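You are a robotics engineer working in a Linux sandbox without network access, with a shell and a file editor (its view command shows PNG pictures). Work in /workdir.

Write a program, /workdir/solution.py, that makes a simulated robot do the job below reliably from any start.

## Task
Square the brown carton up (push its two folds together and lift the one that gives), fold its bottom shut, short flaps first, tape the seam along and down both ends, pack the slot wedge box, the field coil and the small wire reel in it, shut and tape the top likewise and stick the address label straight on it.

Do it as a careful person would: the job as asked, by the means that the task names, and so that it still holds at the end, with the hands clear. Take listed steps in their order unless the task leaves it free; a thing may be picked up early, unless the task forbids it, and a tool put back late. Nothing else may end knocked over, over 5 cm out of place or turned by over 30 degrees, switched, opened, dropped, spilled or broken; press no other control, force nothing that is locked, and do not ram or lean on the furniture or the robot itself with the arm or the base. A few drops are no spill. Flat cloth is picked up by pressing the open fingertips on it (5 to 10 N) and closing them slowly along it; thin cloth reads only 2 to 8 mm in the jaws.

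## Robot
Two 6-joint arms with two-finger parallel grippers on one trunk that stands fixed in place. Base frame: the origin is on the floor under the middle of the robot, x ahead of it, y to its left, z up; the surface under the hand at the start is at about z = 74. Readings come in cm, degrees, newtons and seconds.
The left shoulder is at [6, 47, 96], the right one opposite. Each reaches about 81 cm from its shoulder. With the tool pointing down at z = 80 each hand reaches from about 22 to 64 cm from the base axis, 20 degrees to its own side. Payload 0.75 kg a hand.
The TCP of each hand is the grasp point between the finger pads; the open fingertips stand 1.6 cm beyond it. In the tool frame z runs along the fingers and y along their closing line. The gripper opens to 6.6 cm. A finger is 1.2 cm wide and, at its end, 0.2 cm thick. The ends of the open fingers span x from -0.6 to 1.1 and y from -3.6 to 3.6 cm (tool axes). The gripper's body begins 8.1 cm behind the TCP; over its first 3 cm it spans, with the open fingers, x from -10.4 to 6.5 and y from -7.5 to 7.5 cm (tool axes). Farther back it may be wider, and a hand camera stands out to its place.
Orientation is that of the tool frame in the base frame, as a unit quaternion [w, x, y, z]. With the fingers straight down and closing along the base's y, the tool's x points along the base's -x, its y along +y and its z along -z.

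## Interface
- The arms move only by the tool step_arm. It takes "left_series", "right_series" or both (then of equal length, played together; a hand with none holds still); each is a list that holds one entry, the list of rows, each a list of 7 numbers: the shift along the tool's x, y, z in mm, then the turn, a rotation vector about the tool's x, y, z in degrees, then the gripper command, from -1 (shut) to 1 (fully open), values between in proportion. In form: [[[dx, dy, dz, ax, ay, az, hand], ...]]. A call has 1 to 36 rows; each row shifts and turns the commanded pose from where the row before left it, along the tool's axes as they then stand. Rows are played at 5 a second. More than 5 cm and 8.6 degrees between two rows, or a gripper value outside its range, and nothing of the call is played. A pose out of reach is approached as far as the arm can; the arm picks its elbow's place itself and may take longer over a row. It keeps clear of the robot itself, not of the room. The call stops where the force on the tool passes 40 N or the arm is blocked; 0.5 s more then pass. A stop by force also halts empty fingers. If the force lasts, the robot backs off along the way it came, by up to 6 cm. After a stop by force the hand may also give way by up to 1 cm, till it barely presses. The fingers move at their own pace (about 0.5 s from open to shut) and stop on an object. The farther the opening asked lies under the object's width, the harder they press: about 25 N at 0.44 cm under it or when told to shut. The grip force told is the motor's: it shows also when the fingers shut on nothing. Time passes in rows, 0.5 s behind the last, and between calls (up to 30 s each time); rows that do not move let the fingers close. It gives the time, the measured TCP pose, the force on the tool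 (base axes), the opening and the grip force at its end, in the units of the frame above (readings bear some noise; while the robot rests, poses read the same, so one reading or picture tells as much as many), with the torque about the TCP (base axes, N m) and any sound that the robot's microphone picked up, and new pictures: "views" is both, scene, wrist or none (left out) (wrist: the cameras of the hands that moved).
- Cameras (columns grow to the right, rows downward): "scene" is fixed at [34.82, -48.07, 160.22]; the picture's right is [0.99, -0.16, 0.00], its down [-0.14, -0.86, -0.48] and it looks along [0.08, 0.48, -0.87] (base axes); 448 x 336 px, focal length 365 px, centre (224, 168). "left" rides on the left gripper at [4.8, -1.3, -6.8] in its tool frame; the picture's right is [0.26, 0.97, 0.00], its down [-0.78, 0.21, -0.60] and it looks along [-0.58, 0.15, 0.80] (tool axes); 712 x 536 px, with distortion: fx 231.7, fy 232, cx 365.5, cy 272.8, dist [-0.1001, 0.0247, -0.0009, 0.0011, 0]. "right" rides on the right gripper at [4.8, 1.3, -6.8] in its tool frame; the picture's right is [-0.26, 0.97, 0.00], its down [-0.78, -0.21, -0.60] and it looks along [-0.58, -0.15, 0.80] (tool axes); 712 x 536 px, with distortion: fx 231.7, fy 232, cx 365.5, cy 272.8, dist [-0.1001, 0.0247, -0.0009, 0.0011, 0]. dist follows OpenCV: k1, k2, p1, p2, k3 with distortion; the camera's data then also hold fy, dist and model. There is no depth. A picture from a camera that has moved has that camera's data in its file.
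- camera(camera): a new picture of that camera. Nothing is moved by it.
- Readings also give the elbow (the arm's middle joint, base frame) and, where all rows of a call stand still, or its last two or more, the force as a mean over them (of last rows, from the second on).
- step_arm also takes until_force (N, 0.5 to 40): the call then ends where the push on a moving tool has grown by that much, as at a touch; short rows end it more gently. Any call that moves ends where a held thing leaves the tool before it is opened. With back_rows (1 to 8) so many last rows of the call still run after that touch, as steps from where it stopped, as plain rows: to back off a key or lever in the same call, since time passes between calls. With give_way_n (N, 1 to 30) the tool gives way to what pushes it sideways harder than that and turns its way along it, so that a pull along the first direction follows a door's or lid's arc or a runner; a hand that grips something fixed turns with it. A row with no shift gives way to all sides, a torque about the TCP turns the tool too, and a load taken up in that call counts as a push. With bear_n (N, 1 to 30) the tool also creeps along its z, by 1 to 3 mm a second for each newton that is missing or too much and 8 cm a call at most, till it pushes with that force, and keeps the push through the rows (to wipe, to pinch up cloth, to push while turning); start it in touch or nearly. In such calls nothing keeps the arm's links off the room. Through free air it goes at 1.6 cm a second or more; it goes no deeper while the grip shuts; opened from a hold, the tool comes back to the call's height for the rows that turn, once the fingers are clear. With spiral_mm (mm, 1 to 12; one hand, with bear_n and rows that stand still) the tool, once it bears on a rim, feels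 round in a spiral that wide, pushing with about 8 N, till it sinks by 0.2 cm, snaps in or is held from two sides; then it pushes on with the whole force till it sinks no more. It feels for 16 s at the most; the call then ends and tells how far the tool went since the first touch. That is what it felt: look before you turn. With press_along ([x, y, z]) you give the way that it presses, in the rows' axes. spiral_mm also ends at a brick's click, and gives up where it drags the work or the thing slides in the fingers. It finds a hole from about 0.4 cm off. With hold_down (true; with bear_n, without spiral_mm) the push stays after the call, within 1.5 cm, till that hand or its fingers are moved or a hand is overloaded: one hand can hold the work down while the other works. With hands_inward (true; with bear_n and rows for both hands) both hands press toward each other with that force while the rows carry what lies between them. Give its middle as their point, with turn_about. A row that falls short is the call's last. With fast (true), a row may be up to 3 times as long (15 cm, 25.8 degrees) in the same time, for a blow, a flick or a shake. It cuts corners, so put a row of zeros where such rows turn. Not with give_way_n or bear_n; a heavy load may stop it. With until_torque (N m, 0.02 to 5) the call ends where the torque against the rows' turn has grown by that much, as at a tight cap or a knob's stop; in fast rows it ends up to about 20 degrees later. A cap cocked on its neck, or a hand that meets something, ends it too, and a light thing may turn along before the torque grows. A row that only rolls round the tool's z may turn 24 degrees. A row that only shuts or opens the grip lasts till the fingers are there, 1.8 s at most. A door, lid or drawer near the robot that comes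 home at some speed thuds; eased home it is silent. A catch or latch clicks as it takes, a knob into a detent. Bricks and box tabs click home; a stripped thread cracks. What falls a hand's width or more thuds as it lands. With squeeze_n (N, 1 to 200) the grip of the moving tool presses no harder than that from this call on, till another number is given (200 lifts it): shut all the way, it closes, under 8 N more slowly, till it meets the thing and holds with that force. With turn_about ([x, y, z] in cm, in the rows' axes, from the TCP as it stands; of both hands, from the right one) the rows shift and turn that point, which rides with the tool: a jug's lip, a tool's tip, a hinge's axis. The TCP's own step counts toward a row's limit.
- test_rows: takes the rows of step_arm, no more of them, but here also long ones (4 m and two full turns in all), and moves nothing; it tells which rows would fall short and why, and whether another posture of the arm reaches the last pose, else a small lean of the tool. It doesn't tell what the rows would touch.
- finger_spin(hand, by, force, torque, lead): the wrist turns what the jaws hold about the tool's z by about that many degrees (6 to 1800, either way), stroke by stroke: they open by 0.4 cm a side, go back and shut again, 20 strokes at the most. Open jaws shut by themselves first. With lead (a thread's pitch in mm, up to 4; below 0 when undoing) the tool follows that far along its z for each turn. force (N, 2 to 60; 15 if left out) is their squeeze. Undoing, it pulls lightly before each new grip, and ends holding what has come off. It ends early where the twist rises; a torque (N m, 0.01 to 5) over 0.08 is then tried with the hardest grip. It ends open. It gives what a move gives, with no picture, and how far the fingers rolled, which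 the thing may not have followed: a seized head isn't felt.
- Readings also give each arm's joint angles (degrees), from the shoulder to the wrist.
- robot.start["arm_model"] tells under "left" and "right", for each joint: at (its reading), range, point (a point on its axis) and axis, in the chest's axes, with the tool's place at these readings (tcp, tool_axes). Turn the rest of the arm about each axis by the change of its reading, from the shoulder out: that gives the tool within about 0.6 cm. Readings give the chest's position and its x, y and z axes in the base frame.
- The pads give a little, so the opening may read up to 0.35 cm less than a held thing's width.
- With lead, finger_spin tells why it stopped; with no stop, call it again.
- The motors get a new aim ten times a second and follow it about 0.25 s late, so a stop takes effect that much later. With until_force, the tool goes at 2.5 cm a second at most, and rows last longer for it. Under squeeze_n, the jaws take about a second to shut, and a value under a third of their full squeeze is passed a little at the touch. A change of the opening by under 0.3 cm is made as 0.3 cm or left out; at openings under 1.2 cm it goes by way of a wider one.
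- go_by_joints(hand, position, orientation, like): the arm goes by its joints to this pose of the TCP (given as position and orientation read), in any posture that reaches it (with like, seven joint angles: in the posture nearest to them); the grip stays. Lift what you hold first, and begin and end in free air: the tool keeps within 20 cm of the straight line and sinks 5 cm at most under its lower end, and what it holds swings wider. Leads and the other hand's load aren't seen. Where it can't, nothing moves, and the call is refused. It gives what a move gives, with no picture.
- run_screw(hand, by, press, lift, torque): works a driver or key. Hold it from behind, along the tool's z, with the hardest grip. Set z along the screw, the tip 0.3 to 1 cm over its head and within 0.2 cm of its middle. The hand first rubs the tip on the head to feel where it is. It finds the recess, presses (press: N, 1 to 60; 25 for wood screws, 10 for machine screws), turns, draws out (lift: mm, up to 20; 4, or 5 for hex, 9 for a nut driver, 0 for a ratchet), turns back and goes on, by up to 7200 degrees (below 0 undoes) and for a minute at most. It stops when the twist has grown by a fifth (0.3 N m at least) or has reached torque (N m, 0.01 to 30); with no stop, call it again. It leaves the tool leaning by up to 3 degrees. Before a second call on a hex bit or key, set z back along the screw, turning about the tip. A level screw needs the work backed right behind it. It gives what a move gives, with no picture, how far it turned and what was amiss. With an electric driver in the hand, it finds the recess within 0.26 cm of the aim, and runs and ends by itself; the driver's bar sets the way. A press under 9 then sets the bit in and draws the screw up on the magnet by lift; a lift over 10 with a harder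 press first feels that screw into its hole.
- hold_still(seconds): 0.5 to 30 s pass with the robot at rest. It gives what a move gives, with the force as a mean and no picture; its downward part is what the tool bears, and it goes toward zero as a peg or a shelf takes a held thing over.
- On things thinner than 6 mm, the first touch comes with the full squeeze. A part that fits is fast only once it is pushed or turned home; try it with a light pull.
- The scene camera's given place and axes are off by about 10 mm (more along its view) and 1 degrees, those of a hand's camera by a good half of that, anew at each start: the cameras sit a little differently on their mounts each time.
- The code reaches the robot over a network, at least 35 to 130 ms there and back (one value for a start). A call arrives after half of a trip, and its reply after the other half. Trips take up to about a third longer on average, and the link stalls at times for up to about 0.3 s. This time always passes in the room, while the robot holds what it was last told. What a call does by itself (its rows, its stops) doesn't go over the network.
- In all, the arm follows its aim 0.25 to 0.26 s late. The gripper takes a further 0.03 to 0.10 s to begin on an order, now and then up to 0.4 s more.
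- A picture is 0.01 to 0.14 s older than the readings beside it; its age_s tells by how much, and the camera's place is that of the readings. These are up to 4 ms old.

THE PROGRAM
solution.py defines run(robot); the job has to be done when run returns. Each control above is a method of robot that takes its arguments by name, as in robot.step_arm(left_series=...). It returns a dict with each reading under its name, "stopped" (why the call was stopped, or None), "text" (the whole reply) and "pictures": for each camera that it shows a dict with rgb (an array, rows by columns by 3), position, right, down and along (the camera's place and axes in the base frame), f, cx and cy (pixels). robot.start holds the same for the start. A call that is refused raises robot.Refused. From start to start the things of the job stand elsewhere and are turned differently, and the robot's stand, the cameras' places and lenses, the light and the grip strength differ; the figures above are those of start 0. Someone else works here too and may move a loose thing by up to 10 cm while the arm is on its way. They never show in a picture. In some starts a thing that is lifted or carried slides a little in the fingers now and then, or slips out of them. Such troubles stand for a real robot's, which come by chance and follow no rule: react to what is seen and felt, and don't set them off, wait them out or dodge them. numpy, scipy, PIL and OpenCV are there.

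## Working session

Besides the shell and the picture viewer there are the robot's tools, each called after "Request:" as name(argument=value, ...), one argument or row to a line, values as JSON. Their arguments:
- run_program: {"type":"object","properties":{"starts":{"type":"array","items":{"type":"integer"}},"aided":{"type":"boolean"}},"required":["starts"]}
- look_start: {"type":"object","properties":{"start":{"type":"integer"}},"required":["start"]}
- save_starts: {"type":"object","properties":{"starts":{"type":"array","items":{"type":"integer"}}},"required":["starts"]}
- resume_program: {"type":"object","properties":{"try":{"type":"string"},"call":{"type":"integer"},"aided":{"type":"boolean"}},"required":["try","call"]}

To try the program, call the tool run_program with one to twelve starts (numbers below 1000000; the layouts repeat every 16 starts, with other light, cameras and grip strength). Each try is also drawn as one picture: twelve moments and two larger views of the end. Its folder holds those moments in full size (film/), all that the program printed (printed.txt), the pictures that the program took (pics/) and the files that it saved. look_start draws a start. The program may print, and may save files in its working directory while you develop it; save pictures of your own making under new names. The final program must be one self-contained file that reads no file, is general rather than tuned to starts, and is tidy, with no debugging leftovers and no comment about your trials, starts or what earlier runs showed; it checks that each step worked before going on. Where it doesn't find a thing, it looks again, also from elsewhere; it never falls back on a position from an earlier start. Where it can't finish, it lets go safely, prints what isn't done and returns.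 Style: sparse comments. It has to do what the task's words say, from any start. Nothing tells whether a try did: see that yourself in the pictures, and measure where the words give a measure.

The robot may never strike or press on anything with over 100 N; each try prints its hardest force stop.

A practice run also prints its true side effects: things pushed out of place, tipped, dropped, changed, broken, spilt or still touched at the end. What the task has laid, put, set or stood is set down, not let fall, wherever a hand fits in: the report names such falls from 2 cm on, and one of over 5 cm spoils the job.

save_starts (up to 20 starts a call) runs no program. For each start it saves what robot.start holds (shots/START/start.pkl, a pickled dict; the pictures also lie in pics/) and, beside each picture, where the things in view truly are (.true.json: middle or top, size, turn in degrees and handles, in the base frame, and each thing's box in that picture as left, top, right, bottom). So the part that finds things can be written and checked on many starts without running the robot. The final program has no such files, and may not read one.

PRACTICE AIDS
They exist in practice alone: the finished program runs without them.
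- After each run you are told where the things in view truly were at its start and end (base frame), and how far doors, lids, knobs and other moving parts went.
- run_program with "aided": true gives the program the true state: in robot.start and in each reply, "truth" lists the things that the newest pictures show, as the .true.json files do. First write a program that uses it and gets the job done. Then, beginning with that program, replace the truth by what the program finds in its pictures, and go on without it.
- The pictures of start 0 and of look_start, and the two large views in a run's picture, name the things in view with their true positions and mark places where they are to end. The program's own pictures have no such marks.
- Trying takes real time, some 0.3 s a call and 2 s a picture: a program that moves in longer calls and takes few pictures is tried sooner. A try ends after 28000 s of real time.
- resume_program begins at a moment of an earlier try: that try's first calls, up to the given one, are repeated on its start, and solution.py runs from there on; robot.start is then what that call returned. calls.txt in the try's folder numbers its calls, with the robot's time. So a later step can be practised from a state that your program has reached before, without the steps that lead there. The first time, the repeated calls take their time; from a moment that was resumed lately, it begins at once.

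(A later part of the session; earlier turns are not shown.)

Request:
run_program(
  starts=[200,201,202,203,204,205,206,207,208,209,210,211],
  aided=true,
)

```text
start 200: the program ran to its end; ended at 210 s after 172 calls; force stops 0; side effects: none; picture: runs/091_start200/film.png
truly, at the start (base frame, cm): brown carton middle [46.4, 6.8, 74.2], turned -86.0 degrees; slot wedge box middle [42.7, 32.4, 76.1], turned -86.0 degrees; brown carton inside top [42.0, 6.4, 81.8], turned -86.0 degrees; field coil middle [51.3, 37.8, 76.2], turned -86.0 degrees; small wire reel middle [52.0, 28.0, 76.5], turned -86.0 degrees; address label middle [35.4, -33.2, 81.5], turned -82.0 degrees; brown carton left bottom flap middle [37.8, 9.2, 74.8], turned to 0.0 degrees (shut 90.0, open 0.0); brown carton back bottom flap middle [38.6, -8.8, 75.1], turned to 0.0 degrees (shut 90.0, open 0.0); packing board middle [47.5, 32.7, 74.3], turned -86.0 degrees; brown carton left wall middle [46.2, 9.8, 74.8], turned to 2.0 degrees (shut 90.0, open 0.0); brown carton front bottom flap middle [37.6, 6.1, 74.2], turned to 0.0 degrees (shut 90.0, open 0.0); brown carton back wall middle [47.5, -8.2, 75.1], turned to 178.0 degrees (shut 90.0, open 0.0); brown carton left top flap middle [54.7, 10.4, 74.8], turned to 0.0 degrees (shut 90.0, open 0.0); brown carton front top flap middle [55.3, 7.4, 74.2], turned to 0.0 degrees (shut 90.0, open 0.0); label feeder middle [38.6, -32.7, 77.7], turned -82.0 degrees; brown carton back top flap middle [56.4, -7.6, 75.1], turned to 0.0 degrees (shut 90.0, open 0.0)
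truly, at the end (base frame, cm): brown carton middle [29.0, -14.5, 86.6], turned -48.0 degrees; slot wedge box middle [42.9, 32.3, 76.1], turned -85.0 degrees; brown carton inside top [34.7, -9.3, 91.1], turned -48.0 degrees; field coil middle [51.4, 37.8, 76.2], turned -86.0 degrees; small wire reel middle [52.1, 28.0, 76.5], turned -86.0 degrees; address label middle [35.4, -33.2, 81.5], turned -82.0 degrees; brown carton front bottom flap middle [31.0, -12.7, 94.4], turned to 45.3 degrees (shut 90.0, open 0.0); brown carton back bottom flap middle [38.8, -6.5, 94.4], turned to 45.1 degrees (shut 90.0, open 0.0); brown carton back wall middle [40.8, -4.7, 86.6], turned to 92.6 degrees (shut 90.0, open 0.0); brown carton right bottom flap middle [39.6, -14.6, 91.4], turned to 89.5 degrees (shut 90.0, open 0.0); brown carton left bottom flap middle [30.2, -4.6, 91.3], turned to 90.7 degrees (shut 90.0, open 0.0); brown carton right wall middle [42.1, -17.5, 86.6], turned to 87.4 degrees (shut 90.0, open 0.0); brown carton left wall middle [27.8, -1.6, 86.6], turned to 87.4 degrees (shut 90.0, open 0.0); brown carton back top flap middle [40.9, -4.7, 77.8], turned to -0.0 degrees (shut 90.0, open 0.0); brown carton front top flap middle [29.0, -14.5, 77.8], turned to 0.6 degrees (shut 90.0, open 0.0); brown carton right top flap middle [42.1, -17.5, 78.2], turned to 0.1 degrees (shut 90.0, open 0.0)
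truly, parts that move: brown carton left bottom flap turns from 90 (shut) to 0 (open) degrees: 0 at the start, -2.5 to 165.9 on the way, 90.7 at the end; brown carton back bottom flap turns from 90 (shut) to 0 (open) degrees: 0 at the start, -1.5 to 90.3 on the way, 45.1 at the end; brown carton left wall turns from 90 (shut) to 0 (open) degrees: 2 at the start, 2 to 135 on the way, 87.4 at the end; brown carton front bottom flap turns from 90 (shut) to 0 (open) degrees: 0 at the start, -1.5 to 90.3 on the way, 45.3 at the end; brown carton back wall turns from 90 (shut) to 0 (open) degrees: 178 at the start, 45 to 178 on the way, 92.6 at the end; brown carton left top flap turns from 90 (shut) to 0 (open) degrees: 0 at the start, 0 to 0 on the way, 0 at the end; brown carton front top flap turns from 90 (shut) to 0 (open) degrees: 0 at the start, -2.5 to 0.8 on the way, 0.6 at the end; brown carton back top flap turns from 90 (shut) to 0 (open) degrees: 0 at the start, 0 to 5.6 on the way, -0 at the end

start 201: the program ran to its end; ended at 618 s after 461 calls; force stops 0; side effects: none; picture: runs/091_start201/film.png
truly, at the start (base frame, cm): brown carton middle [45.4, 7.6, 74.2], turned -81.0 degrees; slot wedge box middle [41.5, 34.0, 76.1], turned -99.0 degrees; brown carton inside top [40.9, 6.9, 81.8], turned -81.0 degrees; field coil middle [51.1, 37.4, 76.2], turned -99.0 degrees; small wire reel middle [49.6, 27.7, 76.5], turned -99.0 degrees; address label middle [35.3, -31.1, 81.5], turned -56.0 degrees; packing board middle [46.2, 33.3, 74.3], turned -99.0 degrees; brown carton back bottom flap middle [38.8, -8.6, 75.1], turned to 0.0 degrees (shut 90.0, open 0.0); brown carton front bottom flap middle [36.6, 6.2, 74.2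], turned to 0.0 degrees (shut 90.0, open 0.0); brown carton left bottom flap middle [36.5, 9.3, 74.8], turned to 0.0 degrees (shut 90.0, open 0.0); brown carton back wall middle [47.6, -7.2, 75.1], turned to 178.0 degrees (shut 90.0, open 0.0); brown carton left wall middle [44.9, 10.6, 74.8], turned to 2.0 degrees (shut 90.0, open 0.0); brown carton left top flap middle [53.3, 11.9, 74.8], turned to 0.0 degrees (shut 90.0, open 0.0); label feeder middle [38.1, -29.3, 77.7], turned -56.0 degrees; brown carton front top flap middle [54.1, 8.9, 74.2], turned to 0.0 degrees (shut 90.0, open 0.0); brown carton back top flap middle [56.4, -5.9, 75.1], turned to 0.0 degrees (shut 90.0, open 0.0)
truly, at the end (base frame, cm): brown carton middle [41.9, -0.7, 79.2], turned -33.0 degrees; address label middle [36.9, -10.0, 84.5], turned -120.0 degrees; label feeder middle [38.1, -29.3, 77.7], turned -56.0 degrees; brown carton back top flap middle [36.0, -10.7, 84.3], turned to 90.1 degrees (shut 90.0, open 0.0); brown carton back wall middle [34.0, -13.9, 79.2], turned to 92.1 degrees (shut 90.0, open 0.0); brown carton right top flap middle [43.6, -11.1, 83.9], turned to 90.0 degrees (shut 90.0, open 0.0); packing board middle [46.2, 33.3, 74.3], turned -99.0 degrees; brown carton left top flap middle [32.2, -3.5, 83.9], turned to 90.0 degrees (shut 90.0, open 0.0); brown carton right wall middle [46.9, -13.1, 79.2], turned to 87.9 degrees (shut 90.0, open 0.0); brown carton front top flap middle [39.8, -3.9, 84.3], turned to 90.3 degrees (shut 90.0, open 0.0); blue tape gun middle [54.3, -37.3, 76.9], turned 89.0 degrees; brown carton left wall middle [28.9, -1.5, 79.2], turned to 87.9 degrees (shut 90.0, open 0.0)
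truly, parts that move: brown carton back bottom flap turns from 90 (shut) to 0 (open) degrees: 0 at the start, -1.5 to 90.5 on the way, 90 at the end; brown carton front bottom flap turns from 90 (shut) to 0 (open) degrees: 0 at the start, -1.5 to 90.5 on the way, 90.1 at the end; brown carton left bottom flap turns from 90 (shut) to 0 (open) degrees: 0 at the start, -1.4 to 164.1 on the way, 89.8 at the end; brown carton back wall turns from 90 (shut) to 0 (open) degrees: 178 at the start, 45 to 178 on the way, 92.1 at the end; brown carton left wall turns from 90 (shut) to 0 (open) degrees: 2 at the start, 2 to 135 on the way, 87.9 at the end; brown carton left top flap turns from 90 (shut) to 0 (open) degrees: 0 at the start, 0 to 166.6 on the way, 90 at the end; brown carton front top flap turns from 90 (shut) to 0 (open) degrees: 0 at the start, -35.4 to 90.3 on the way, 90.3 at the end; brown carton back top flap turns from 90 (shut) to 0 (open) degrees: 0 at the start, -38.2 to 90.3 on the way, 90.1 at the end

start 202: the program ran to its end; ended at 195 s after 166 calls; force stops 0; side effects: none; picture: runs/091_start202/film.png
truly, at the start (base frame, cm): brown carton middle [44.3, 7.2, 74.2], turned -88.0 degrees; slot wedge box middle [40.8, 30.8, 76.1], turned -87.0 degrees; brown carton inside top [39.8, 7.0, 81.8], turned -88.0 degrees; field coil middle [49.5, 36.1, 76.2], turned -87.0 degrees; small wire reel middle [50.0, 26.3, 76.5], turned -87.0 degrees; address label middle [35.6, -31.9, 81.5], turned -89.0 degrees; packing board middle [45.6, 31.1, 74.3], turned -87.0 degrees; brown carton back bottom flap middle [36.0, -8.2, 75.1], turned to 0.0 degrees (shut 90.0, open 0.0); brown carton front bottom flap middle [35.4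, 6.8, 74.2], turned to 0.0 degrees (shut 90.0, open 0.0); brown carton left bottom flap middle [35.7, 9.8, 74.8], turned to 0.0 degrees (shut 90.0, open 0.0); brown carton back wall middle [44.9, -7.8, 75.1], turned to 178.0 degrees (shut 90.0, open 0.0); brown carton left wall middle [44.2, 10.2, 74.8], turned to 2.0 degrees (shut 90.0, open 0.0); brown carton left top flap middle [52.7, 10.5, 74.8], turned to 0.0 degrees (shut 90.0, open 0.0); brown carton back top flap middle [53.8, -7.5, 75.1], turned to 0.0 degrees (shut 90.0, open 0.0); brown carton front top flap middle [53.2, 7.5, 74.2], turned to 0.0 degrees (shut 90.0, open 0.0); label feeder middle [38.9, -31.8, 77.7], turned -89.0 degrees
truly, at the end (base frame, cm): brown carton middle [35.0, -14.4, 86.6], turned -33.0 degrees; slot wedge box middle [40.8, 30.8, 76.1], turned -87.0 degrees; brown carton inside top [39.2, -7.9, 91.1], turned -33.0 degrees; field coil middle [49.5, 36.1, 76.2], turned -87.0 degrees; small wire reel middle [50.0, 26.3, 76.5], turned -87.0 degrees; address label middle [35.6, -31.9, 81.5], turned -89.0 degrees; brown carton front bottom flap middle [36.5, -12.1, 94.4], turned to 45.3 degrees (shut 90.0, open 0.0); brown carton back bottom flap middle [42.5, -4.1, 94.4], turned to 45.0 degrees (shut 90.0, open 0.0); brown carton back wall middle [43.9, -1.9, 86.6], turned to 92.6 degrees (shut 90.0, open 0.0); brown carton left bottom flap middle [33.6, -4.5, 91.4], turned to 88.6 degrees (shut 90.0, open 0.0); brown carton right bottom flap middle [45.3, -11.8, 91.3], turned to 90.1 degrees (shut 90.0, open 0.0); brown carton left wall middle [30.5, -2.3, 86.6], turned to 87.4 degrees (shut 90.0, open 0.0); brown carton back top flap middle [43.9, -1.9, 77.8], turned to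 -0.0 degrees (shut 90.0, open 0.0); brown carton front top flap middle [35.0, -14.3, 77.8], turned to 0.5 degrees (shut 90.0, open 0.0); brown carton right wall middle [48.4, -14.0, 86.6], turned to 87.4 degrees (shut 90.0, open 0.0); brown carton left top flap middle [30.5, -2.3, 78.2], turned to 0.0 degrees (shut 90.0, open 0.0)
truly, parts that move: brown carton back bottom flap turns from 90 (shut) to 0 (open) degrees: 0 at the start, -1.5 to 90.3 on the way, 45 at the end; brown carton front bottom flap turns from 90 (shut) to 0 (open) degrees: 0 at the start, -1.5 to 90.3 on the way, 45.3 at the end; brown carton left bottom flap turns from 90 (shut) to 0 (open) degrees: 0 at the start, -1.9 to 167.6 on the way, 88.6 at the end; brown carton back wall turns from 90 (shut) to 0 (open) degrees: 178 at the start, 45 to 178 on the way, 92.6 at the end; brown carton left wall turns from 90 (shut) to 0 (open) degrees: 2 at the start, 2 to 135 on the way, 87.4 at the end; brown carton left top flap turns from 90 (shut) to 0 (open) degrees: 0 at the start, 0 to 0 on the way, 0 at the end; brown carton back top flap turns from 90 (shut) to 0 (open) degrees: 0 at the start, 0 to 5.4 on the way, -0 at the end; brown carton front top flap turns from 90 (shut) to 0 (open) degrees: 0 at the start, -3.5 to 0.5 on the way, 0.5 at the end

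start 203: the program ran to its end; ended at 182 s after 148 calls; force stops 0; side effects: none; picture: runs/091_start203/film.png
truly, at the start (base frame, cm): brown carton middle [43.0, 8.7, 74.2], turned -122.0 degrees; slot wedge box middle [41.8, 34.1, 76.1], turned -100.0 degrees; brown carton inside top [39.2, 11.0, 81.8], turned -122.0 degrees; field coil middle [51.5, 37.3, 76.2], turned -100.0 degrees; small wire reel middle [49.8, 27.6, 76.5], turned -100.0 degrees; address label middle [37.2, -32.2, 81.5], turned -101.0 degrees; packing board middle [46.5, 33.3, 74.3], turned -100.0 degrees; brown carton back bottom flap middle [27.5, 0.7, 75.1], turned to 0.0 degrees (shut 90.0, open 0.0); brown carton back wall middle [35.1, -4.1, 75.1], turned to 178.0 degrees (shut 90.0, open 0.0); brown carton left bottom flap middle [37.4, 15.7, 74.8], turned to 0.0 degrees (shut 90.0, open 0.0); brown carton back top flap middle [42.6, -8.8, 75.1], turned to 0.0 degrees (shut 90.0, open 0.0); brown carton front bottom flap middle [35.5, 13.4, 74.2], turned to 0.0 degrees (shut 90.0, open 0.0); brown carton left wall middle [44.6, 11.2, 74.8], turned to 2.0 degrees (shut 90.0, open 0.0); brown carton front top flap middle [50.5, 4.0, 74.2], turned to 0.0 degrees (shut 90.0, open 0.0); brown carton left top flap middle [51.8, 6.7, 74.8], turned to 0.0 degrees (shut 90.0, open 0.0); label feeder middle [40.4, -32.9, 77.7], turned -101.0 degrees
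truly, at the end (base frame, cm): brown carton middle [34.2, -13.9, 86.6], turned -33.0 degrees; slot wedge box middle [41.8, 34.1, 76.1], turned -100.0 degrees; brown carton inside top [38.3, -7.4, 91.1], turned -33.0 degrees; field coil middle [51.5, 37.3, 76.2], turned -100.0 degrees; small wire reel middle [49.8, 27.6, 76.5], turned -100.0 degrees; address label middle [37.2, -32.2, 81.5], turned -101.0 degrees; brown carton front bottom flap middle [35.7, -11.6, 94.4], turned to 45.6 degrees (shut 90.0, open 0.0); brown carton back bottom flap middle [41.6, -3.6, 94.4], turned to 45.2 degrees (shut 90.0, open 0.0); brown carton back wall middle [43.1, -1.4, 86.6], turned to 92.6 degrees (shut 90.0, open 0.0); brown carton left bottom flap middle [32.8, -4.0, 91.3], turned to 91.0 degrees (shut 90.0, open 0.0); brown carton right bottom flap middle [44.5, -11.2, 91.3], turned to 89.7 degrees (shut 90.0, open 0.0); brown carton left wall middle [29.7, -1.8, 86.6], turned to 87.4 degrees (shut 90.0, open 0.0); brown carton back top flap middle [43.1, -1.4, 77.8], turned to 0.5 degrees (shut 90.0, open 0.0); brown carton front top flap middle [34.2, -13.9, 77.8], turned to -0.0 degrees (shut 90.0, open 0.0); brown carton left top flap middle [29.7, -1.8, 78.2], turned to 0.0 degrees (shut 90.0, open 0.0); label feeder middle [40.4, -32.9, 77.7], turned -101.0 degrees
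truly, parts that move: brown carton back bottom flap turns from 90 (shut) to 0 (open) degrees: 0 at the start, -1.5 to 90.3 on the way, 45.2 at the end; brown carton back wall turns from 90 (shut) to 0 (open) degrees: 178 at the start, 45 to 178 on the way, 92.6 at the end; brown carton left bottom flap turns from 90 (shut) to 0 (open) degrees: 0 at the start, -1.3 to 167.7 on the way, 91 at the end; brown carton back top flap turns from 90 (shut) to 0 (open) degrees: 0 at the start, 0 to 5.9 on the way, 0.5 at the end; brown carton front bottom flap turns from 90 (shut) to 0 (open) degrees: 0 at the start, -1.4 to 90.3 on the way, 45.6 at the end; brown carton left wall turns from 90 (shut) to 0 (open) degrees: 2 at the start, 2 to 135 on the way, 87.4 at the end; brown carton front top flap turns from 90 (shut) to 0 (open) degrees: 0 at the start, -3.9 to 0.9 on the way, -0 at the end; brown carton left top flap turns from 90 (shut) to 0 (open) degrees: 0 at the start, 0 to 0 on the way, 0 at the end

start 204: the program ran to its end; ended at 654 s after 471 calls; force stops 0; side effects: none; picture: runs/091_start204/film.png
truly, at the start (base frame, cm): brown carton middle [42.1, 7.0, 74.2], turned -70.0 degrees; slot wedge box middle [41.7, 33.4, 76.1], turned -77.0 degrees; brown carton inside top [37.9, 5.5, 81.8], turned -70.0 degrees; field coil middle [49.4, 40.0, 76.2], turned -77.0 degrees; small wire reel middle [51.5, 30.5, 76.5], turned -77.0 degrees; address label middle [34.7, -29.2, 81.5], turned -90.0 degrees; brown carton back bottom flap middle [38.8, -10.1, 75.1], turned to 0.0 degrees (shut 90.0, open 0.0); brown carton front bottom flap middle [33.8, 4.0, 74.2], turned to 0.0 degrees (shut 90.0, open 0.0); brown carton left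 bottom flap middle [33.1, 7.0, 74.8], turned to 0.0 degrees (shut 90.0, open 0.0); brown carton back wall middle [47.2, -7.1, 75.1], turned to 178.0 degrees (shut 90.0, open 0.0); brown carton left wall middle [41.1, 9.8, 74.8], turned to 2.0 degrees (shut 90.0, open 0.0); brown carton back top flap middle [55.6, -4.1, 75.1], turned to 0.0 degrees (shut 90.0, open 0.0); brown carton left top flap middle [49.1, 12.7, 74.8], turned to 0.0 degrees (shut 90.0, open 0.0); brown carton front top flap middle [50.5, 10.0, 74.2], turned to 0.0 degrees (shut 90.0, open 0.0); label feeder middle [38.0, -29.2, 77.7], turned -90.0 degrees; packing board middle [46.3, 34.4, 74.3], turned -77.0 degrees
truly, at the end (base frame, cm): brown carton middle [41.0, -0.4, 79.2], turned -33.0 degrees; address label middle [35.8, -10.3, 84.5], turned -123.0 degrees; label feeder middle [38.0, -29.2, 77.7], turned -90.0 degrees; brown carton back top flap middle [35.0, -10.2, 84.3], turned to 90.2 degrees (shut 90.0, open 0.0); brown carton back wall middle [32.9, -13.4, 79.2], turned to 91.1 degrees (shut 90.0, open 0.0); brown carton right top flap middle [42.7, -10.7, 83.9], turned to 90.1 degrees (shut 90.0, open 0.0); packing board middle [46.3, 34.4, 74.3], turned -77.0 degrees; brown carton right wall middle [45.9, -12.7, 79.2], turned to 88.9 degrees (shut 90.0, open 0.0); brown carton left top flap middle [31.2, -3.1, 83.9], turned to 90.1 degrees (shut 90.0, open 0.0); brown carton front top flap middle [38.9, -3.6, 84.3], turned to 90.3 degrees (shut 90.0, open 0.0); blue tape gun middle [54.9, -37.3, 76.9], turned 92.0 degrees; brown carton left wall middle [28.0, -1.1, 79.2], turned to 88.9 degrees (shut 90.0, open 0.0)
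truly, parts that move: brown carton back bottom flap turns from 90 (shut) to 0 (open) degrees: 0 at the start, -1.6 to 90.4 on the way, 90 at the end; brown carton front bottom flap turns from 90 (shut) to 0 (open) degrees: 0 at the start, -1.4 to 90.4 on the way, 90 at the end; brown carton left bottom flap turns from 90 (shut) to 0 (open) degrees: 0 at the start, -0.5 to 165.6 on the way, 89.8 at the end; brown carton back wall turns from 90 (shut) to 0 (open) degrees: 178 at the start, 45 to 178 on the way, 91.1 at the end; brown carton left wall turns from 90 (shut) to 0 (open) degrees: 2 at the start, 2 to 135 on the way, 88.9 at the end; brown carton back top flap turns from 90 (shut) to 0 (open) degrees: 0 at the start, -38.6 to 90.5 on the way, 90.2 at the end; brown carton left top flap turns from 90 (shut) to 0 (open) degrees: 0 at the start, 0 to 172 on the way, 90.1 at the end; brown carton front top flap turns from 90 (shut) to 0 (open) degrees: 0 at the start, -43.7 to 90.4 on the way, 90.3 at the end

start 205: the program ran to its end; ended at 377 s after 270 calls; force stops 1, the hardest at 42 N; side effects: pk coil is still touched; picture: runs/091_start205/film.png
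truly, at the start (base frame, cm): brown carton middle [44.2, 6.5, 74.2], turned -95.0 degrees; slot wedge box middle [41.1, 31.1, 76.1], turned -72.0 degrees; brown carton inside top [39.8, 6.8, 81.8], turned -95.0 degrees; field coil middle [48.1, 38.5, 76.2], turned -72.0 degrees; small wire reel middle [51.2, 29.2, 76.5], turned -72.0 degrees; address label middle [34.0, -30.5, 81.5], turned -77.0 degrees; brown carton back bottom flap middle [34.2, -7.8, 75.1], turned to 0.0 degrees (shut 90.0, open 0.0); packing board middle [45.7, 32.6, 74.3], turned -72.0 degrees; brown carton back wall middle [43.0, -8.5, 75.1], turned to 178.0 degrees (shut 90.0, open 0.0); brown carton left bottom flap middle [36.0, 10.2, 74.8], turned to 0.0 degrees (shut 90.0, open 0.0); brown carton front bottom flap middle [35.4, 7.2, 74.2], turned to 0.0 degrees (shut 90.0, open 0.0); brown carton left wall middle [44.4, 9.5, 74.8], turned to 2.0 degrees (shut 90.0, open 0.0); brown carton back top flap middle [51.9, -9.2, 75.1], turned to 0.0 degrees (shut 90.0, open 0.0); label feeder middle [37.2, -29.7, 77.7], turned -77.0 degrees; brown carton left top flap middle [52.9, 8.8, 74.8], turned to 0.0 degrees (shut 90.0, open 0.0); brown carton front top flap middle [53.1, 5.8, 74.2], turned to 0.0 degrees (shut 90.0, open 0.0)
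truly, at the end (base frame, cm): brown carton middle [34.2, 2.9, 79.2], turned -28.0 degrees; slot wedge box middle [30.8, -7.5, 76.1], turned -118.0 degrees; field coil middle [31.8, -8.0, 94.6], turned -117.0 degrees; small wire reel middle [51.2, 29.2, 76.5], turned -72.0 degrees; address label middle [34.0, -30.5, 81.5], turned -77.0 degrees; brown carton back top flap middle [26.9, -11.8, 88.0], turned to -15.5 degrees (shut 90.0, open 0.0); brown carton right top flap middle [40.6, -9.2, 87.7], turned to -6.6 degrees (shut 90.0, open 0.0); brown carton front top flap middle [34.7, 3.8, 88.0], turned to -16.6 degrees (shut 90.0, open 0.0); brown carton left top flap middle [23.5, -0.1, 86.9], turned to 39.1 degrees (shut 90.0, open 0.0); brown carton back wall middle [27.3, -10.9, 79.2], turned to 91.5 degrees (shut 90.0, open 0.0); brown carton right wall middle [40.2, -9.0, 79.2], turned to 88.5 degrees (shut 90.0, open 0.0); brown carton left wall middle [21.3, 1.0, 79.2], turned to 88.5 degrees (shut 90.0, open 0.0); brown carton right bottom flap middle [36.8, -7.3, 74.6], turned to 89.9 degrees (shut 90.0, open 0.0); brown carton front bottom flap middle [32.4, -0.5, 74.2], turned to 90.2 degrees (shut 90.0, open 0.0); brown carton left bottom flap middle [24.7, -0.7, 74.6], turned to 90.8 degrees (shut 90.0, open 0.0); label feeder middle [37.2, -29.7, 77.7], turned -77.0 degrees
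truly, parts that move: brown carton back bottom flap turns from 90 (shut) to 0 (open) degrees: 0 at the start, -1.2 to 90.4 on the way, 90.2 at the end; brown carton back wall turns from 90 (shut) to 0 (open) degrees: 178 at the start, 45 to 178 on the way, 91.5 at the end; brown carton left bottom flap turns from 90 (shut) to 0 (open) degrees: 0 at the start, -0.8 to 167.1 on the way, 90.8 at the end; brown carton front bottom flap turns from 90 (shut) to 0 (open) degrees: 0 at the start, -1.1 to 90.5 on the way, 90.2 at the end; brown carton left wall turns from 90 (shut) to 0 (open) degrees: 2 at the start, 2 to 135 on the way, 88.5 at the end; brown carton back top flap turns from 90 (shut) to 0 (open) degrees: 0 at the start, -37.9 to 3.9 on the way, -15.5 at the end; brown carton left top flap turns from 90 (shut) to 0 (open) degrees: 0 at the start, 0 to 89.2 on the way, 39.1 at the end; brown carton front top flap turns from 90 (shut) to 0 (open) degrees: 0 at the start, -39.6 to 1.2 on the way, -16.6 at the end

start 206: the program ran to its end; ended at 456 s after 353 calls; force stops 0; side effects: none; picture: runs/091_start206/film.png
truly, at the start (base frame, cm): brown carton middle [44.7, 8.4, 74.2], turned -94.0 degrees; slot wedge box middle [42.9, 34.4, 76.1], turned -106.0 degrees; brown carton inside top [40.2, 8.7, 81.8], turned -94.0 degrees; field coil middle [52.8, 36.6, 76.2], turned -106.0 degrees; small wire reel middle [50.2, 27.1, 76.5], turned -106.0 degrees; address label middle [36.8, -32.1, 81.5], turned -109.0 degrees; brown carton back bottom flap middle [34.7, -5.9, 75.1], turned to 0.0 degrees (shut 90.0, open 0.0); brown carton back wall middle [43.5, -6.6, 75.1], turned to 178.0 degrees (shut 90.0, open 0.0); brown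 carton front bottom flap middle [35.8, 9.0, 74.2], turned to 0.0 degrees (shut 90.0, open 0.0); brown carton left bottom flap middle [36.4, 12.0, 74.8], turned to 0.0 degrees (shut 90.0, open 0.0); brown carton back top flap middle [52.4, -7.3, 75.1], turned to 0.0 degrees (shut 90.0, open 0.0); brown carton left wall middle [44.9, 11.4, 74.8], turned to 2.0 degrees (shut 90.0, open 0.0); packing board middle [47.5, 33.1, 74.3], turned -106.0 degrees; brown carton front top flap middle [53.5, 7.7, 74.2], turned to 0.0 degrees (shut 90.0, open 0.0); brown carton left top flap middle [53.4, 10.7, 74.8], turned to 0.0 degrees (shut 90.0, open 0.0); label feeder middle [40.0, -33.2, 77.7], turned -109.0 degrees
truly, at the end (base frame, cm): brown carton middle [40.1, -3.0, 79.2], turned -49.0 degrees; slot wedge box middle [30.9, -7.6, 76.1], turned -139.0 degrees; brown carton inside top [34.3, -8.0, 74.8], turned -49.0 degrees; field coil middle [33.2, -11.9, 76.2], turned -138.0 degrees; address label middle [36.8, -32.1, 81.5], turned -109.0 degrees; brown carton back top flap middle [30.6, -11.4, 87.0], turned to 45.9 degrees (shut 90.0, open 0.0); brown carton front top flap middle [38.0, -4.8, 87.0], turned to 45.7 degrees (shut 90.0, open 0.0); brown carton right top flap middle [38.8, -13.3, 83.9], turned to 89.6 degrees (shut 90.0, open 0.0); brown carton back wall middle [28.6, -13.2, 79.2], turned to 90.6 degrees (shut 90.0, open 0.0); brown carton right wall middle [41.3, -16.2, 79.2], turned to 89.4 degrees (shut 90.0, open 0.0); brown carton left top flap middle [29.8, -2.9, 83.9], turned to 90.2 degrees (shut 90.0, open 0.0); brown carton front bottom flap middle [37.2, -5.5, 74.2], turned to 90.0 degrees (shut 90.0, open 0.0); brown carton back bottom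 flap middle [31.4, -10.7, 74.2], turned to 90.0 degrees (shut 90.0, open 0.0); brown carton right bottom flap middle [38.8, -13.3, 74.5], turned to 89.7 degrees (shut 90.0, open 0.0); label feeder middle [40.0, -33.2, 77.7], turned -109.0 degrees; brown carton left wall middle [27.3, 0.0, 79.2], turned to 89.4 degrees (shut 90.0, open 0.0)
truly, parts that move: brown carton back bottom flap turns from 90 (shut) to 0 (open) degrees: 0 at the start, -1.8 to 90.3 on the way, 90 at the end; brown carton back wall turns from 90 (shut) to 0 (open) degrees: 178 at the start, 45 to 178 on the way, 90.6 at the end; brown carton front bottom flap turns from 90 (shut) to 0 (open) degrees: 0 at the start, -1.5 to 90.3 on the way, 90 at the end; brown carton left bottom flap turns from 90 (shut) to 0 (open) degrees: 0 at the start, -2.1 to 166.2 on the way, 89.7 at the end; brown carton back top flap turns from 90 (shut) to 0 (open) degrees: 0 at the start, -38.4 to 90.6 on the way, 45.9 at the end; brown carton left wall turns from 90 (shut) to 0 (open) degrees: 2 at the start, 2 to 135 on the way, 89.4 at the end; brown carton front top flap turns from 90 (shut) to 0 (open) degrees: 0 at the start, -38.4 to 90.6 on the way, 45.7 at the end; brown carton left top flap turns from 90 (shut) to 0 (open) degrees: 0 at the start, -0.7 to 169.4 on the way, 90.2 at the end

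start 207: the program ran to its end; ended at 186 s after 148 calls; force stops 0; side effects: none; picture: runs/091_start207/film.png
truly, at the start (base frame, cm): brown carton middle [42.4, 6.6, 74.2], turned -88.0 degrees; slot wedge box middle [40.8, 29.5, 76.1], turned -78.0 degrees; brown carton inside top [38.0, 6.5, 81.8], turned -88.0 degrees; field coil middle [48.6, 36.1, 76.2], turned -78.0 degrees; small wire reel middle [50.6, 26.5, 76.5], turned -78.0 degrees; address label middle [36.8, -28.8, 81.5], turned -102.0 degrees; brown carton back bottom flap middle [34.0, -8.6, 75.1], turned to 0.0 degrees (shut 90.0, open 0.0); brown carton back wall middle [42.9, -8.4, 75.1], turned to 178.0 degrees (shut 90.0, open 0.0); brown carton right bottom flap middle [34.4, -11.6, 74.4], turned to -0.0 degrees (shut 90.0, open 0.0); brown carton front bottom flap middle [33.6, 6.3, 74.2], turned to 0.0 degrees (shut 90.0, open 0.0); brown carton right wall middle [42.9, -11.4, 74.4], turned to 2.0 degrees (shut 90.0, open 0.0); packing board middle [45.5, 30.5, 74.3], turned -78.0 degrees; brown carton left bottom flap middle [33.9, 9.4, 74.8], turned to 0.0 degrees (shut 90.0, open 0.0); brown carton left wall middle [42.3, 9.6, 74.8], turned to 2.0 degrees (shut 90.0, open 0.0); brown carton back top flap middle [51.7, -8.1, 75.1], turned to 0.0 degrees (shut 90.0, open 0.0); brown carton right top flap middle [51.4, -11.2, 74.4], turned to -0.0 degrees (shut 90.0, open 0.0)
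truly, at the end (base frame, cm): brown carton middle [35.1, -13.7, 86.6], turned -33.0 degrees; slot wedge box middle [40.8, 29.5, 76.1], turned -78.0 degrees; brown carton inside top [39.2, -7.3, 91.1], turned -33.0 degrees; field coil middle [48.6, 36.1, 76.2], turned -78.0 degrees; small wire reel middle [50.6, 26.5, 76.5], turned -78.0 degrees; address label middle [36.8, -28.8, 81.5], turned -102.0 degrees; brown carton front bottom flap middle [36.5, -11.5, 94.4], turned to 45.6 degrees (shut 90.0, open 0.0); brown carton back bottom flap middle [42.5, -3.5, 94.4], turned to 45.4 degrees (shut 90.0, open 0.0); brown carton back wall middle [44.0, -1.2, 86.6], turned to 92.6 degrees (shut 90.0, open 0.0); brown carton left bottom flap middle [33.7, -3.9, 91.3], turned to 91.0 degrees (shut 90.0, open 0.0); brown carton right bottom flap middle [45.4, -11.1, 91.4], turned to 89.5 degrees (shut 90.0, open 0.0); brown carton left wall middle [30.6, -1.6, 86.6], turned to 87.4 degrees (shut 90.0, open 0.0); brown carton back top flap middle [44.0, -1.3, 77.8], turned to 0.5 degrees (shut 90.0, open 0.0); brown carton right wall middle [48.5, -13.3, 86.6], turned to 87.4 degrees (shut 90.0, open 0.0); brown carton front top flap middle [35.1, -13.7, 77.8], turned to 0.3 degrees (shut 90.0, open 0.0); brown carton left top flap middle [30.6, -1.6, 78.2], turned to 0.0 degrees (shut 90.0, open 0.0)
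truly, parts that move: brown carton back bottom flap turns from 90 (shut) to 0 (open) degrees: 0 at the start, -1.8 to 90.3 on the way, 45.4 at the end; brown carton back wall turns from 90 (shut) to 0 (open) degrees: 178 at the start, 45 to 178 on the way, 92.6 at the end; brown carton right bottom flap turns from 90 (shut) to 0 (open) degrees: -0 at the start, -0 to 165.6 on the way, 89.5 at the end; brown carton front bottom flap turns from 90 (shut) to 0 (open) degrees: 0 at the start, -1.5 to 90.3 on the way, 45.6 at the end; brown carton right wall turns from 90 (shut) to 0 (open) degrees: 2 at the start, 2 to 135 on the way, 87.4 at the end; brown carton left bottom flap turns from 90 (shut) to 0 (open) degrees: 0 at the start, -1.8 to 166.9 on the way, 91 at the end; brown carton left wall turns from 90 (shut) to 0 (open) degrees: 2 at the start, 2 to 135 on the way, 87.4 at the end; brown carton back top flap turns from 90 (shut) to 0 (open) degrees: 0 at the start, 0 to 5.1 on the way, 0.5 at the end

start 208: the program ran to its end; ended at 182 s after 157 calls; force stops 0; side effects: none; picture: runs/091_start208/film.png
truly, at the start (base frame, cm): brown carton middle [41.8, 6.2, 74.2], turned -72.0 degrees; slot wedge box middle [42.2, 31.7, 76.1], turned -101.0 degrees; brown carton inside top [37.5, 4.9, 81.8], turned -72.0 degrees; field coil middle [51.9, 34.7, 76.2], turned -101.0 degrees; small wire reel middle [50.1, 25.1, 76.5], turned -101.0 degrees; address label middle [34.2, -33.2, 81.5], turned -80.0 degrees; packing board middle [46.9, 30.8, 74.3], turned -101.0 degrees; brown carton left top flap middle [48.9, 11.8, 74.8], turned to 0.0 degrees (shut 90.0, open 0.0); brown carton left wall middle [40.8, 9.1, 74.8],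 turned to 2.0 degrees (shut 90.0, open 0.0); brown carton front top flap middle [50.2, 9.0, 74.2], turned to 0.0 degrees (shut 90.0, open 0.0); brown carton back bottom flap middle [38.0, -10.8, 75.1], turned to 0.0 degrees (shut 90.0, open 0.0); brown carton front bottom flap middle [33.3, 3.5, 74.2], turned to 0.0 degrees (shut 90.0, open 0.0); brown carton left bottom flap middle [32.8, 6.5, 74.8], turned to 0.0 degrees (shut 90.0, open 0.0); brown carton back wall middle [46.4, -8.0, 75.1], turned to 178.0 degrees (shut 90.0, open 0.0); label feeder middle [37.4, -32.7, 77.7], turned -80.0 degrees; brown carton back top flap middle [54.9, -5.2, 75.1], turned to 0.0 degrees (shut 90.0, open 0.0)
truly, at the end (base frame, cm): brown carton middle [34.9, -14.2, 86.6], turned -33.0 degrees; slot wedge box middle [42.2, 31.7, 76.1], turned -101.0 degrees; brown carton inside top [39.0, -7.7, 91.1], turned -33.0 degrees; field coil middle [51.9, 34.7, 76.2], turned -101.0 degrees; small wire reel middle [50.1, 25.1, 76.5], turned -101.0 degrees; address label middle [34.2, -33.2, 81.5], turned -80.0 degrees; brown carton front bottom flap middle [36.3, -11.9, 94.4], turned to 45.2 degrees (shut 90.0, open 0.0); brown carton back bottom flap middle [42.3, -3.9, 94.4], turned to 45.0 degrees (shut 90.0, open 0.0); brown carton back wall middle [43.8, -1.6, 86.6], turned to 92.6 degrees (shut 90.0, open 0.0); brown carton left bottom flap middle [33.5, -4.3, 91.3], turned to 90.3 degrees (shut 90.0, open 0.0); brown carton right bottom flap middle [45.2, -11.5, 91.3], turned to 90.7 degrees (shut 90.0, open 0.0); brown carton left wall middle [30.3, -2.1, 86.6], turned to 87.4 degrees (shut 90.0, open 0.0); brown carton back top flap middle [43.8, -1.6, 77.8], turned to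 0.0 degrees (shut 90.0, open 0.0); brown carton front top flap middle [34.9, -14.2, 77.8], turned to 0.3 degrees (shut 90.0, open 0.0); brown carton left top flap middle [30.3, -2.1, 78.2], turned to 0.0 degrees (shut 90.0, open 0.0); label feeder middle [37.4, -32.7, 77.7], turned -80.0 degrees
truly, parts that move: brown carton left top flap turns from 90 (shut) to 0 (open) degrees: 0 at the start, 0 to 0 on the way, 0 at the end; brown carton left wall turns from 90 (shut) to 0 (open) degrees: 2 at the start, 2 to 135 on the way, 87.4 at the end; brown carton front top flap turns from 90 (shut) to 0 (open) degrees: 0 at the start, -3.2 to 1.6 on the way, 0.3 at the end; brown carton back bottom flap turns from 90 (shut) to 0 (open) degrees: 0 at the start, -1.5 to 90.3 on the way, 45 at the end; brown carton front bottom flap turns from 90 (shut) to 0 (open) degrees: 0 at the start, -1.4 to 90.3 on the way, 45.2 at the end; brown carton left bottom flap turns from 90 (shut) to 0 (open) degrees: 0 at the start, -2.9 to 165.8 on the way, 90.3 at the end; brown carton back wall turns from 90 (shut) to 0 (open) degrees: 178 at the start, 45 to 178 on the way, 92.6 at the end; brown carton back top flap turns from 90 (shut) to 0 (open) degrees: 0 at the start, 0 to 5 on the way, 0 at the end

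start 209: the program ran to its end; ended at 184 s after 149 calls; force stops 0; side effects: none; picture: runs/091_start209/film.png
truly, at the start (base frame, cm): brown carton middle [42.4, 7.5, 74.2], turned -103.0 degrees; slot wedge box middle [43.6, 32.5, 76.1], turned -88.0 degrees; brown carton inside top [38.1, 8.5, 81.8], turned -103.0 degrees; field coil middle [52.4, 37.7, 76.2], turned -88.0 degrees; small wire reel middle [52.7, 27.9, 76.5], turned -88.0 degrees; address label middle [36.6, -31.2, 81.5], turned -101.0 degrees; brown carton left bottom flap middle [34.8, 12.4, 74.8], turned to 0.0 degrees (shut 90.0, open 0.0); brown carton back bottom flap middle [30.3, -5.0, 75.1], turned to 0.0 degrees (shut 90.0, open 0.0); brown carton front bottom flap middle [33.8, 9.5, 74.2], turned to 0.0 degrees (shut 90.0, open 0.0); brown carton left wall middle [43.1, 10.4, 74.8], turned to 2.0 degrees (shut 90.0, open 0.0); packing board middle [48.4, 32.7, 74.3], turned -88.0 degrees; brown carton back wall middle [38.9, -7.1, 75.1], turned to 178.0 degrees (shut 90.0, open 0.0); brown carton left top flap middle [51.4, 8.4, 74.8], turned to 0.0 degrees (shut 90.0, open 0.0); brown carton back top flap middle [47.6, -9.2, 75.1], turned to 0.0 degrees (shut 90.0, open 0.0); brown carton front top flap middle [51.0, 5.4, 74.2], turned to 0.0 degrees (shut 90.0, open 0.0); label feeder middle [39.9, -31.8, 77.7], turned -101.0 degrees
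truly, at the end (base frame, cm): brown carton middle [33.3, -13.8, 86.6], turned -33.0 degrees; slot wedge box middle [43.6, 32.5, 76.1], turned -88.0 degrees; brown carton inside top [37.5, -7.4, 91.1], turned -33.0 degrees; field coil middle [52.4, 37.7, 76.2], turned -88.0 degrees; small wire reel middle [52.7, 27.9, 76.5], turned -88.0 degrees; address label middle [36.6, -31.2, 81.5], turned -101.0 degrees; brown carton front bottom flap middle [34.8, -11.5, 94.4], turned to 45.5 degrees (shut 90.0, open 0.0); brown carton back bottom flap middle [40.8, -3.5, 94.4], turned to 44.9 degrees (shut 90.0, open 0.0); brown carton back wall middle [42.2, -1.3, 86.6], turned to 92.6 degrees (shut 90.0, open 0.0); brown carton left bottom flap middle [31.9, -3.9, 91.2], turned to 91.4 degrees (shut 90.0, open 0.0); brown carton right bottom flap middle [43.6, -11.2, 91.4], turned to 88.6 degrees (shut 90.0, open 0.0); brown carton left wall middle [28.8, -1.7, 86.6], turned to 87.4 degrees (shut 90.0, open 0.0); brown carton back top flap middle [42.2, -1.3, 77.8], turned to 0.5 degrees (shut 90.0, open 0.0); brown carton front top flap middle [33.3, -13.8, 77.8], turned to 0.3 degrees (shut 90.0, open 0.0); brown carton left top flap middle [28.8, -1.7, 78.2], turned to 0.0 degrees (shut 90.0, open 0.0); label feeder middle [39.9, -31.8, 77.7], turned -101.0 degrees
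truly, parts that move: brown carton left bottom flap turns from 90 (shut) to 0 (open) degrees: 0 at the start, -1 to 168.5 on the way, 91.4 at the end; brown carton back bottom flap turns from 90 (shut) to 0 (open) degrees: 0 at the start, -1.5 to 90.3 on the way, 44.9 at the end; brown carton front bottom flap turns from 90 (shut) to 0 (open) degrees: 0 at the start, -1.5 to 90.3 on the way, 45.5 at the end; brown carton left wall turns from 90 (shut) to 0 (open) degrees: 2 at the start, 2 to 135 on the way, 87.4 at the end; brown carton back wall turns from 90 (shut) to 0 (open) degrees: 178 at the start, 45 to 178 on the way, 92.6 at the end; brown carton left top flap turns from 90 (shut) to 0 (open) degrees: 0 at the start, 0 to 0 on the way, 0 at the end; brown carton back top flap turns from 90 (shut) to 0 (open) degrees: 0 at the start, 0 to 6.2 on the way, 0.5 at the end; brown carton front top flap turns from 90 (shut) to 0 (open) degrees: 0 at the start, -3.8 to 0.4 on the way, 0.3 at the end

start 210: the program ran to its end; ended at 378 s after 276 calls; force stops 1, the hardest at 40 N; side effects: pk coil is still touched; picture: runs/091_start210/film.png
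truly, at the start (base frame, cm): brown carton middle [42.0, 6.8, 74.2], turned -101.0 degrees; slot wedge box middle [40.4, 31.4, 76.1], turned -91.0 degrees; brown carton inside top [37.7, 7.6, 81.8], turned -101.0 degrees; field coil middle [49.5, 36.1, 76.2], turned -91.0 degrees; small wire reel middle [49.4, 26.3, 76.5], turned -91.0 degrees; address label middle [36.4, -35.7, 81.5], turned -56.0 degrees; packing board middle [45.2, 31.3, 74.3], turned -91.0 degrees; brown carton back bottom flap middle [30.5, -6.3, 75.1], turned to 0.0 degrees (shut 90.0, open 0.0); brown carton back wall middle [39.2, -7.9, 75.1], turned to 178.0 degrees (shut 90.0, open 0.0); brown carton back top flap middle [48.0, -9.6, 75.1], turned to 0.0 degrees (shut 90.0, open 0.0); brown carton left bottom flap middle [34.3, 11.3, 74.8], turned to 0.0 degrees (shut 90.0, open 0.0); brown carton left wall middle [42.6, 9.7, 74.8], turned to 2.0 degrees (shut 90.0, open 0.0); brown carton front bottom flap middle [33.3, 8.4, 74.2], turned to 0.0 degrees (shut 90.0, open 0.0); brown carton left top flap middle [50.9, 8.2, 74.8], turned to 0.0 degrees (shut 90.0, open 0.0); brown carton front top flap middle [50.8, 5.1, 74.2], turned to 0.0 degrees (shut 90.0, open 0.0); label feeder middle [39.1, -33.8, 77.7], turned -56.0 degrees
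truly, at the end (base frame, cm): brown carton middle [33.8, 3.2, 79.2], turned -25.0 degrees; slot wedge box middle [30.8, -7.5, 76.1], turned -115.0 degrees; field coil middle [31.7, -7.7, 94.5], turned -114.0 degrees; small wire reel middle [49.4, 26.3, 76.5], turned -91.0 degrees; address label middle [36.4, -35.7, 81.5], turned -56.0 degrees; brown carton back top flap middle [27.2, -11.8, 88.0], turned to -15.2 degrees (shut 90.0, open 0.0); brown carton right top flap middle [40.8, -8.5, 87.7], turned to -6.5 degrees (shut 90.0, open 0.0); brown carton front top flap middle [34.2, 4.1, 88.0], turned to -15.5 degrees (shut 90.0, open 0.0); brown carton left top flap middle [23.2, -0.3, 86.9], turned to 38.6 degrees (shut 90.0, open 0.0); brown carton back wall middle [27.6, -10.9, 79.2], turned to 91.7 degrees (shut 90.0, open 0.0); brown carton right wall middle [40.4, -8.4, 79.2], turned to 88.3 degrees (shut 90.0, open 0.0); brown carton left wall middle [21.0, 0.7, 79.2], turned to 88.3 degrees (shut 90.0, open 0.0); brown carton right bottom flap middle [36.9, -6.9, 74.5], turned to 89.7 degrees (shut 90.0, open 0.0); brown carton front bottom flap middle [32.1, -0.3, 74.2], turned to 90.0 degrees (shut 90.0, open 0.0); brown carton left bottom flap middle [24.5, -0.8, 74.5], turned to 89.7 degrees (shut 90.0, open 0.0); label feeder middle [39.1, -33.8, 77.7], turned -56.0 degrees
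truly, parts that move: brown carton back bottom flap turns from 90 (shut) to 0 (open) degrees: 0 at the start, -1.5 to 90.4 on the way, 90.1 at the end; brown carton back wall turns from 90 (shut) to 0 (open) degrees: 178 at the start, 45 to 178 on the way, 91.7 at the end; brown carton back top flap turns from 90 (shut) to 0 (open) degrees: 0 at the start, -37.3 to 4.8 on the way, -15.2 at the end; brown carton left bottom flap turns from 90 (shut) to 0 (open) degrees: 0 at the start, -1.4 to 169.4 on the way, 89.7 at the end; brown carton left wall turns from 90 (shut) to 0 (open) degrees: 2 at the start, 2 to 135 on the way, 88.3 at the end; brown carton front bottom flap turns from 90 (shut) to 0 (open) degrees: 0 at the start, -1.5 to 90.3 on the way, 90 at the end; brown carton left top flap turns from 90 (shut) to 0 (open) degrees: 0 at the start, 0 to 87.9 on the way, 38.6 at the end; brown carton front top flap turns from 90 (shut) to 0 (open) degrees: 0 at the start, -37.7 to 1.5 on the way, -15.5 at the end

start 211: the program ran to its end; ended at 190 s after 156 calls; force stops 0; side effects: none; picture: runs/091_start211/film.png
truly, at the start (base frame, cm): brown carton middle [46.5, 6.7, 74.2], turned -94.0 degrees; slot wedge box middle [43.7, 32.4, 76.1], turned -95.0 degrees; brown carton inside top [42.0, 7.0, 81.8], turned -94.0 degrees; field coil middle [53.1, 36.3, 76.2], turned -95.0 degrees; small wire reel middle [52.2, 26.6, 76.5], turned -95.0 degrees; address label middle [33.7, -32.3, 81.5], turned -100.0 degrees; packing board middle [48.5, 31.9, 74.3], turned -95.0 degrees; brown carton left bottom flap middle [38.2, 10.3, 74.8], turned to 0.0 degrees (shut 90.0, open 0.0); brown carton back bottom flap middle [36.6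, -7.6, 75.1], turned to 0.0 degrees (shut 90.0, open 0.0); brown carton front bottom flap middle [37.6, 7.3, 74.2], turned to 0.0 degrees (shut 90.0, open 0.0); brown carton left wall middle [46.7, 9.7, 74.8], turned to 2.0 degrees (shut 90.0, open 0.0); brown carton back wall middle [45.5, -8.2, 75.1], turned to 178.0 degrees (shut 90.0, open 0.0); brown carton left top flap middle [55.2, 9.2, 74.8], turned to 0.0 degrees (shut 90.0, open 0.0); brown carton front top flap middle [55.4, 6.1, 74.2], turned to 0.0 degrees (shut 90.0, open 0.0); brown carton back top flap middle [54.3, -8.8, 75.1], turned to 0.0 degrees (shut 90.0, open 0.0); label feeder middle [37.0, -32.9, 77.7], turned -100.0 degrees
truly, at the end (base frame, cm): brown carton middle [34.9, -14.0, 86.6], turned -33.0 degrees; slot wedge box middle [43.7, 32.4, 76.1], turned -95.0 degrees; brown carton inside top [39.1, -7.5, 91.1], turned -33.0 degrees; field coil middle [53.1, 36.3, 76.2], turned -95.0 degrees; small wire reel middle [52.2, 26.6, 76.5], turned -95.0 degrees; address label middle [33.7, -32.3, 81.5], turned -100.0 degrees; brown carton front bottom flap middle [36.4, -11.7, 94.4], turned to 45.6 degrees (shut 90.0, open 0.0); brown carton back bottom flap middle [42.3, -3.7, 94.4], turned to 45.3 degrees (shut 90.0, open 0.0); brown carton left bottom flap middle [33.5, -4.1, 91.3], turned to 91.0 degrees (shut 90.0, open 0.0); brown carton back wall middle [43.8, -1.4, 86.6], turned to 92.6 degrees (shut 90.0, open 0.0); brown carton right bottom flap middle [45.2, -11.3, 91.3], turned to 91.1 degrees (shut 90.0, open 0.0); brown carton left wall middle [30.4, -1.9, 86.6], turned to 87.4 degrees (shut 90.0, open 0.0); brown carton back top flap middle [43.8, -1.4, 77.8], turned to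 0.0 degrees (shut 90.0, open 0.0); brown carton front top flap middle [34.9, -14.0, 77.8], turned to 0.5 degrees (shut 90.0, open 0.0); brown carton left top flap middle [30.4, -1.9, 78.2], turned to 0.0 degrees (shut 90.0, open 0.0); label feeder middle [37.0, -32.9, 77.7], turned -100.0 degrees
truly, parts that move: brown carton left bottom flap turns from 90 (shut) to 0 (open) degrees: 0 at the start, -2.5 to 166.7 on the way, 91 at the end; brown carton back bottom flap turns from 90 (shut) to 0 (open) degrees: 0 at the start, -1.5 to 90.4 on the way, 45.3 at the end; brown carton front bottom flap turns from 90 (shut) to 0 (open) degrees: 0 at the start, -1.5 to 90.3 on the way, 45.6 at the end; brown carton left wall turns from 90 (shut) to 0 (open) degrees: 2 at the start, 2 to 135 on the way, 87.4 at the end; brown carton back wall turns from 90 (shut) to 0 (open) degrees: 178 at the start, 45 to 178 on the way, 92.6 at the end; brown carton left top flap turns from 90 (shut) to 0 (open) degrees: 0 at the start, 0 to 0 on the way, 0 at the end; brown carton front top flap turns from 90 (shut) to 0 (open) degrees: 0 at the start, -3.7 to 1.2 on the way, 0.5 at the end; brown carton back top flap turns from 90 (shut) to 0 (open) degrees: 0 at the start, 0 to 5.5 on the way, 0 at the end
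```

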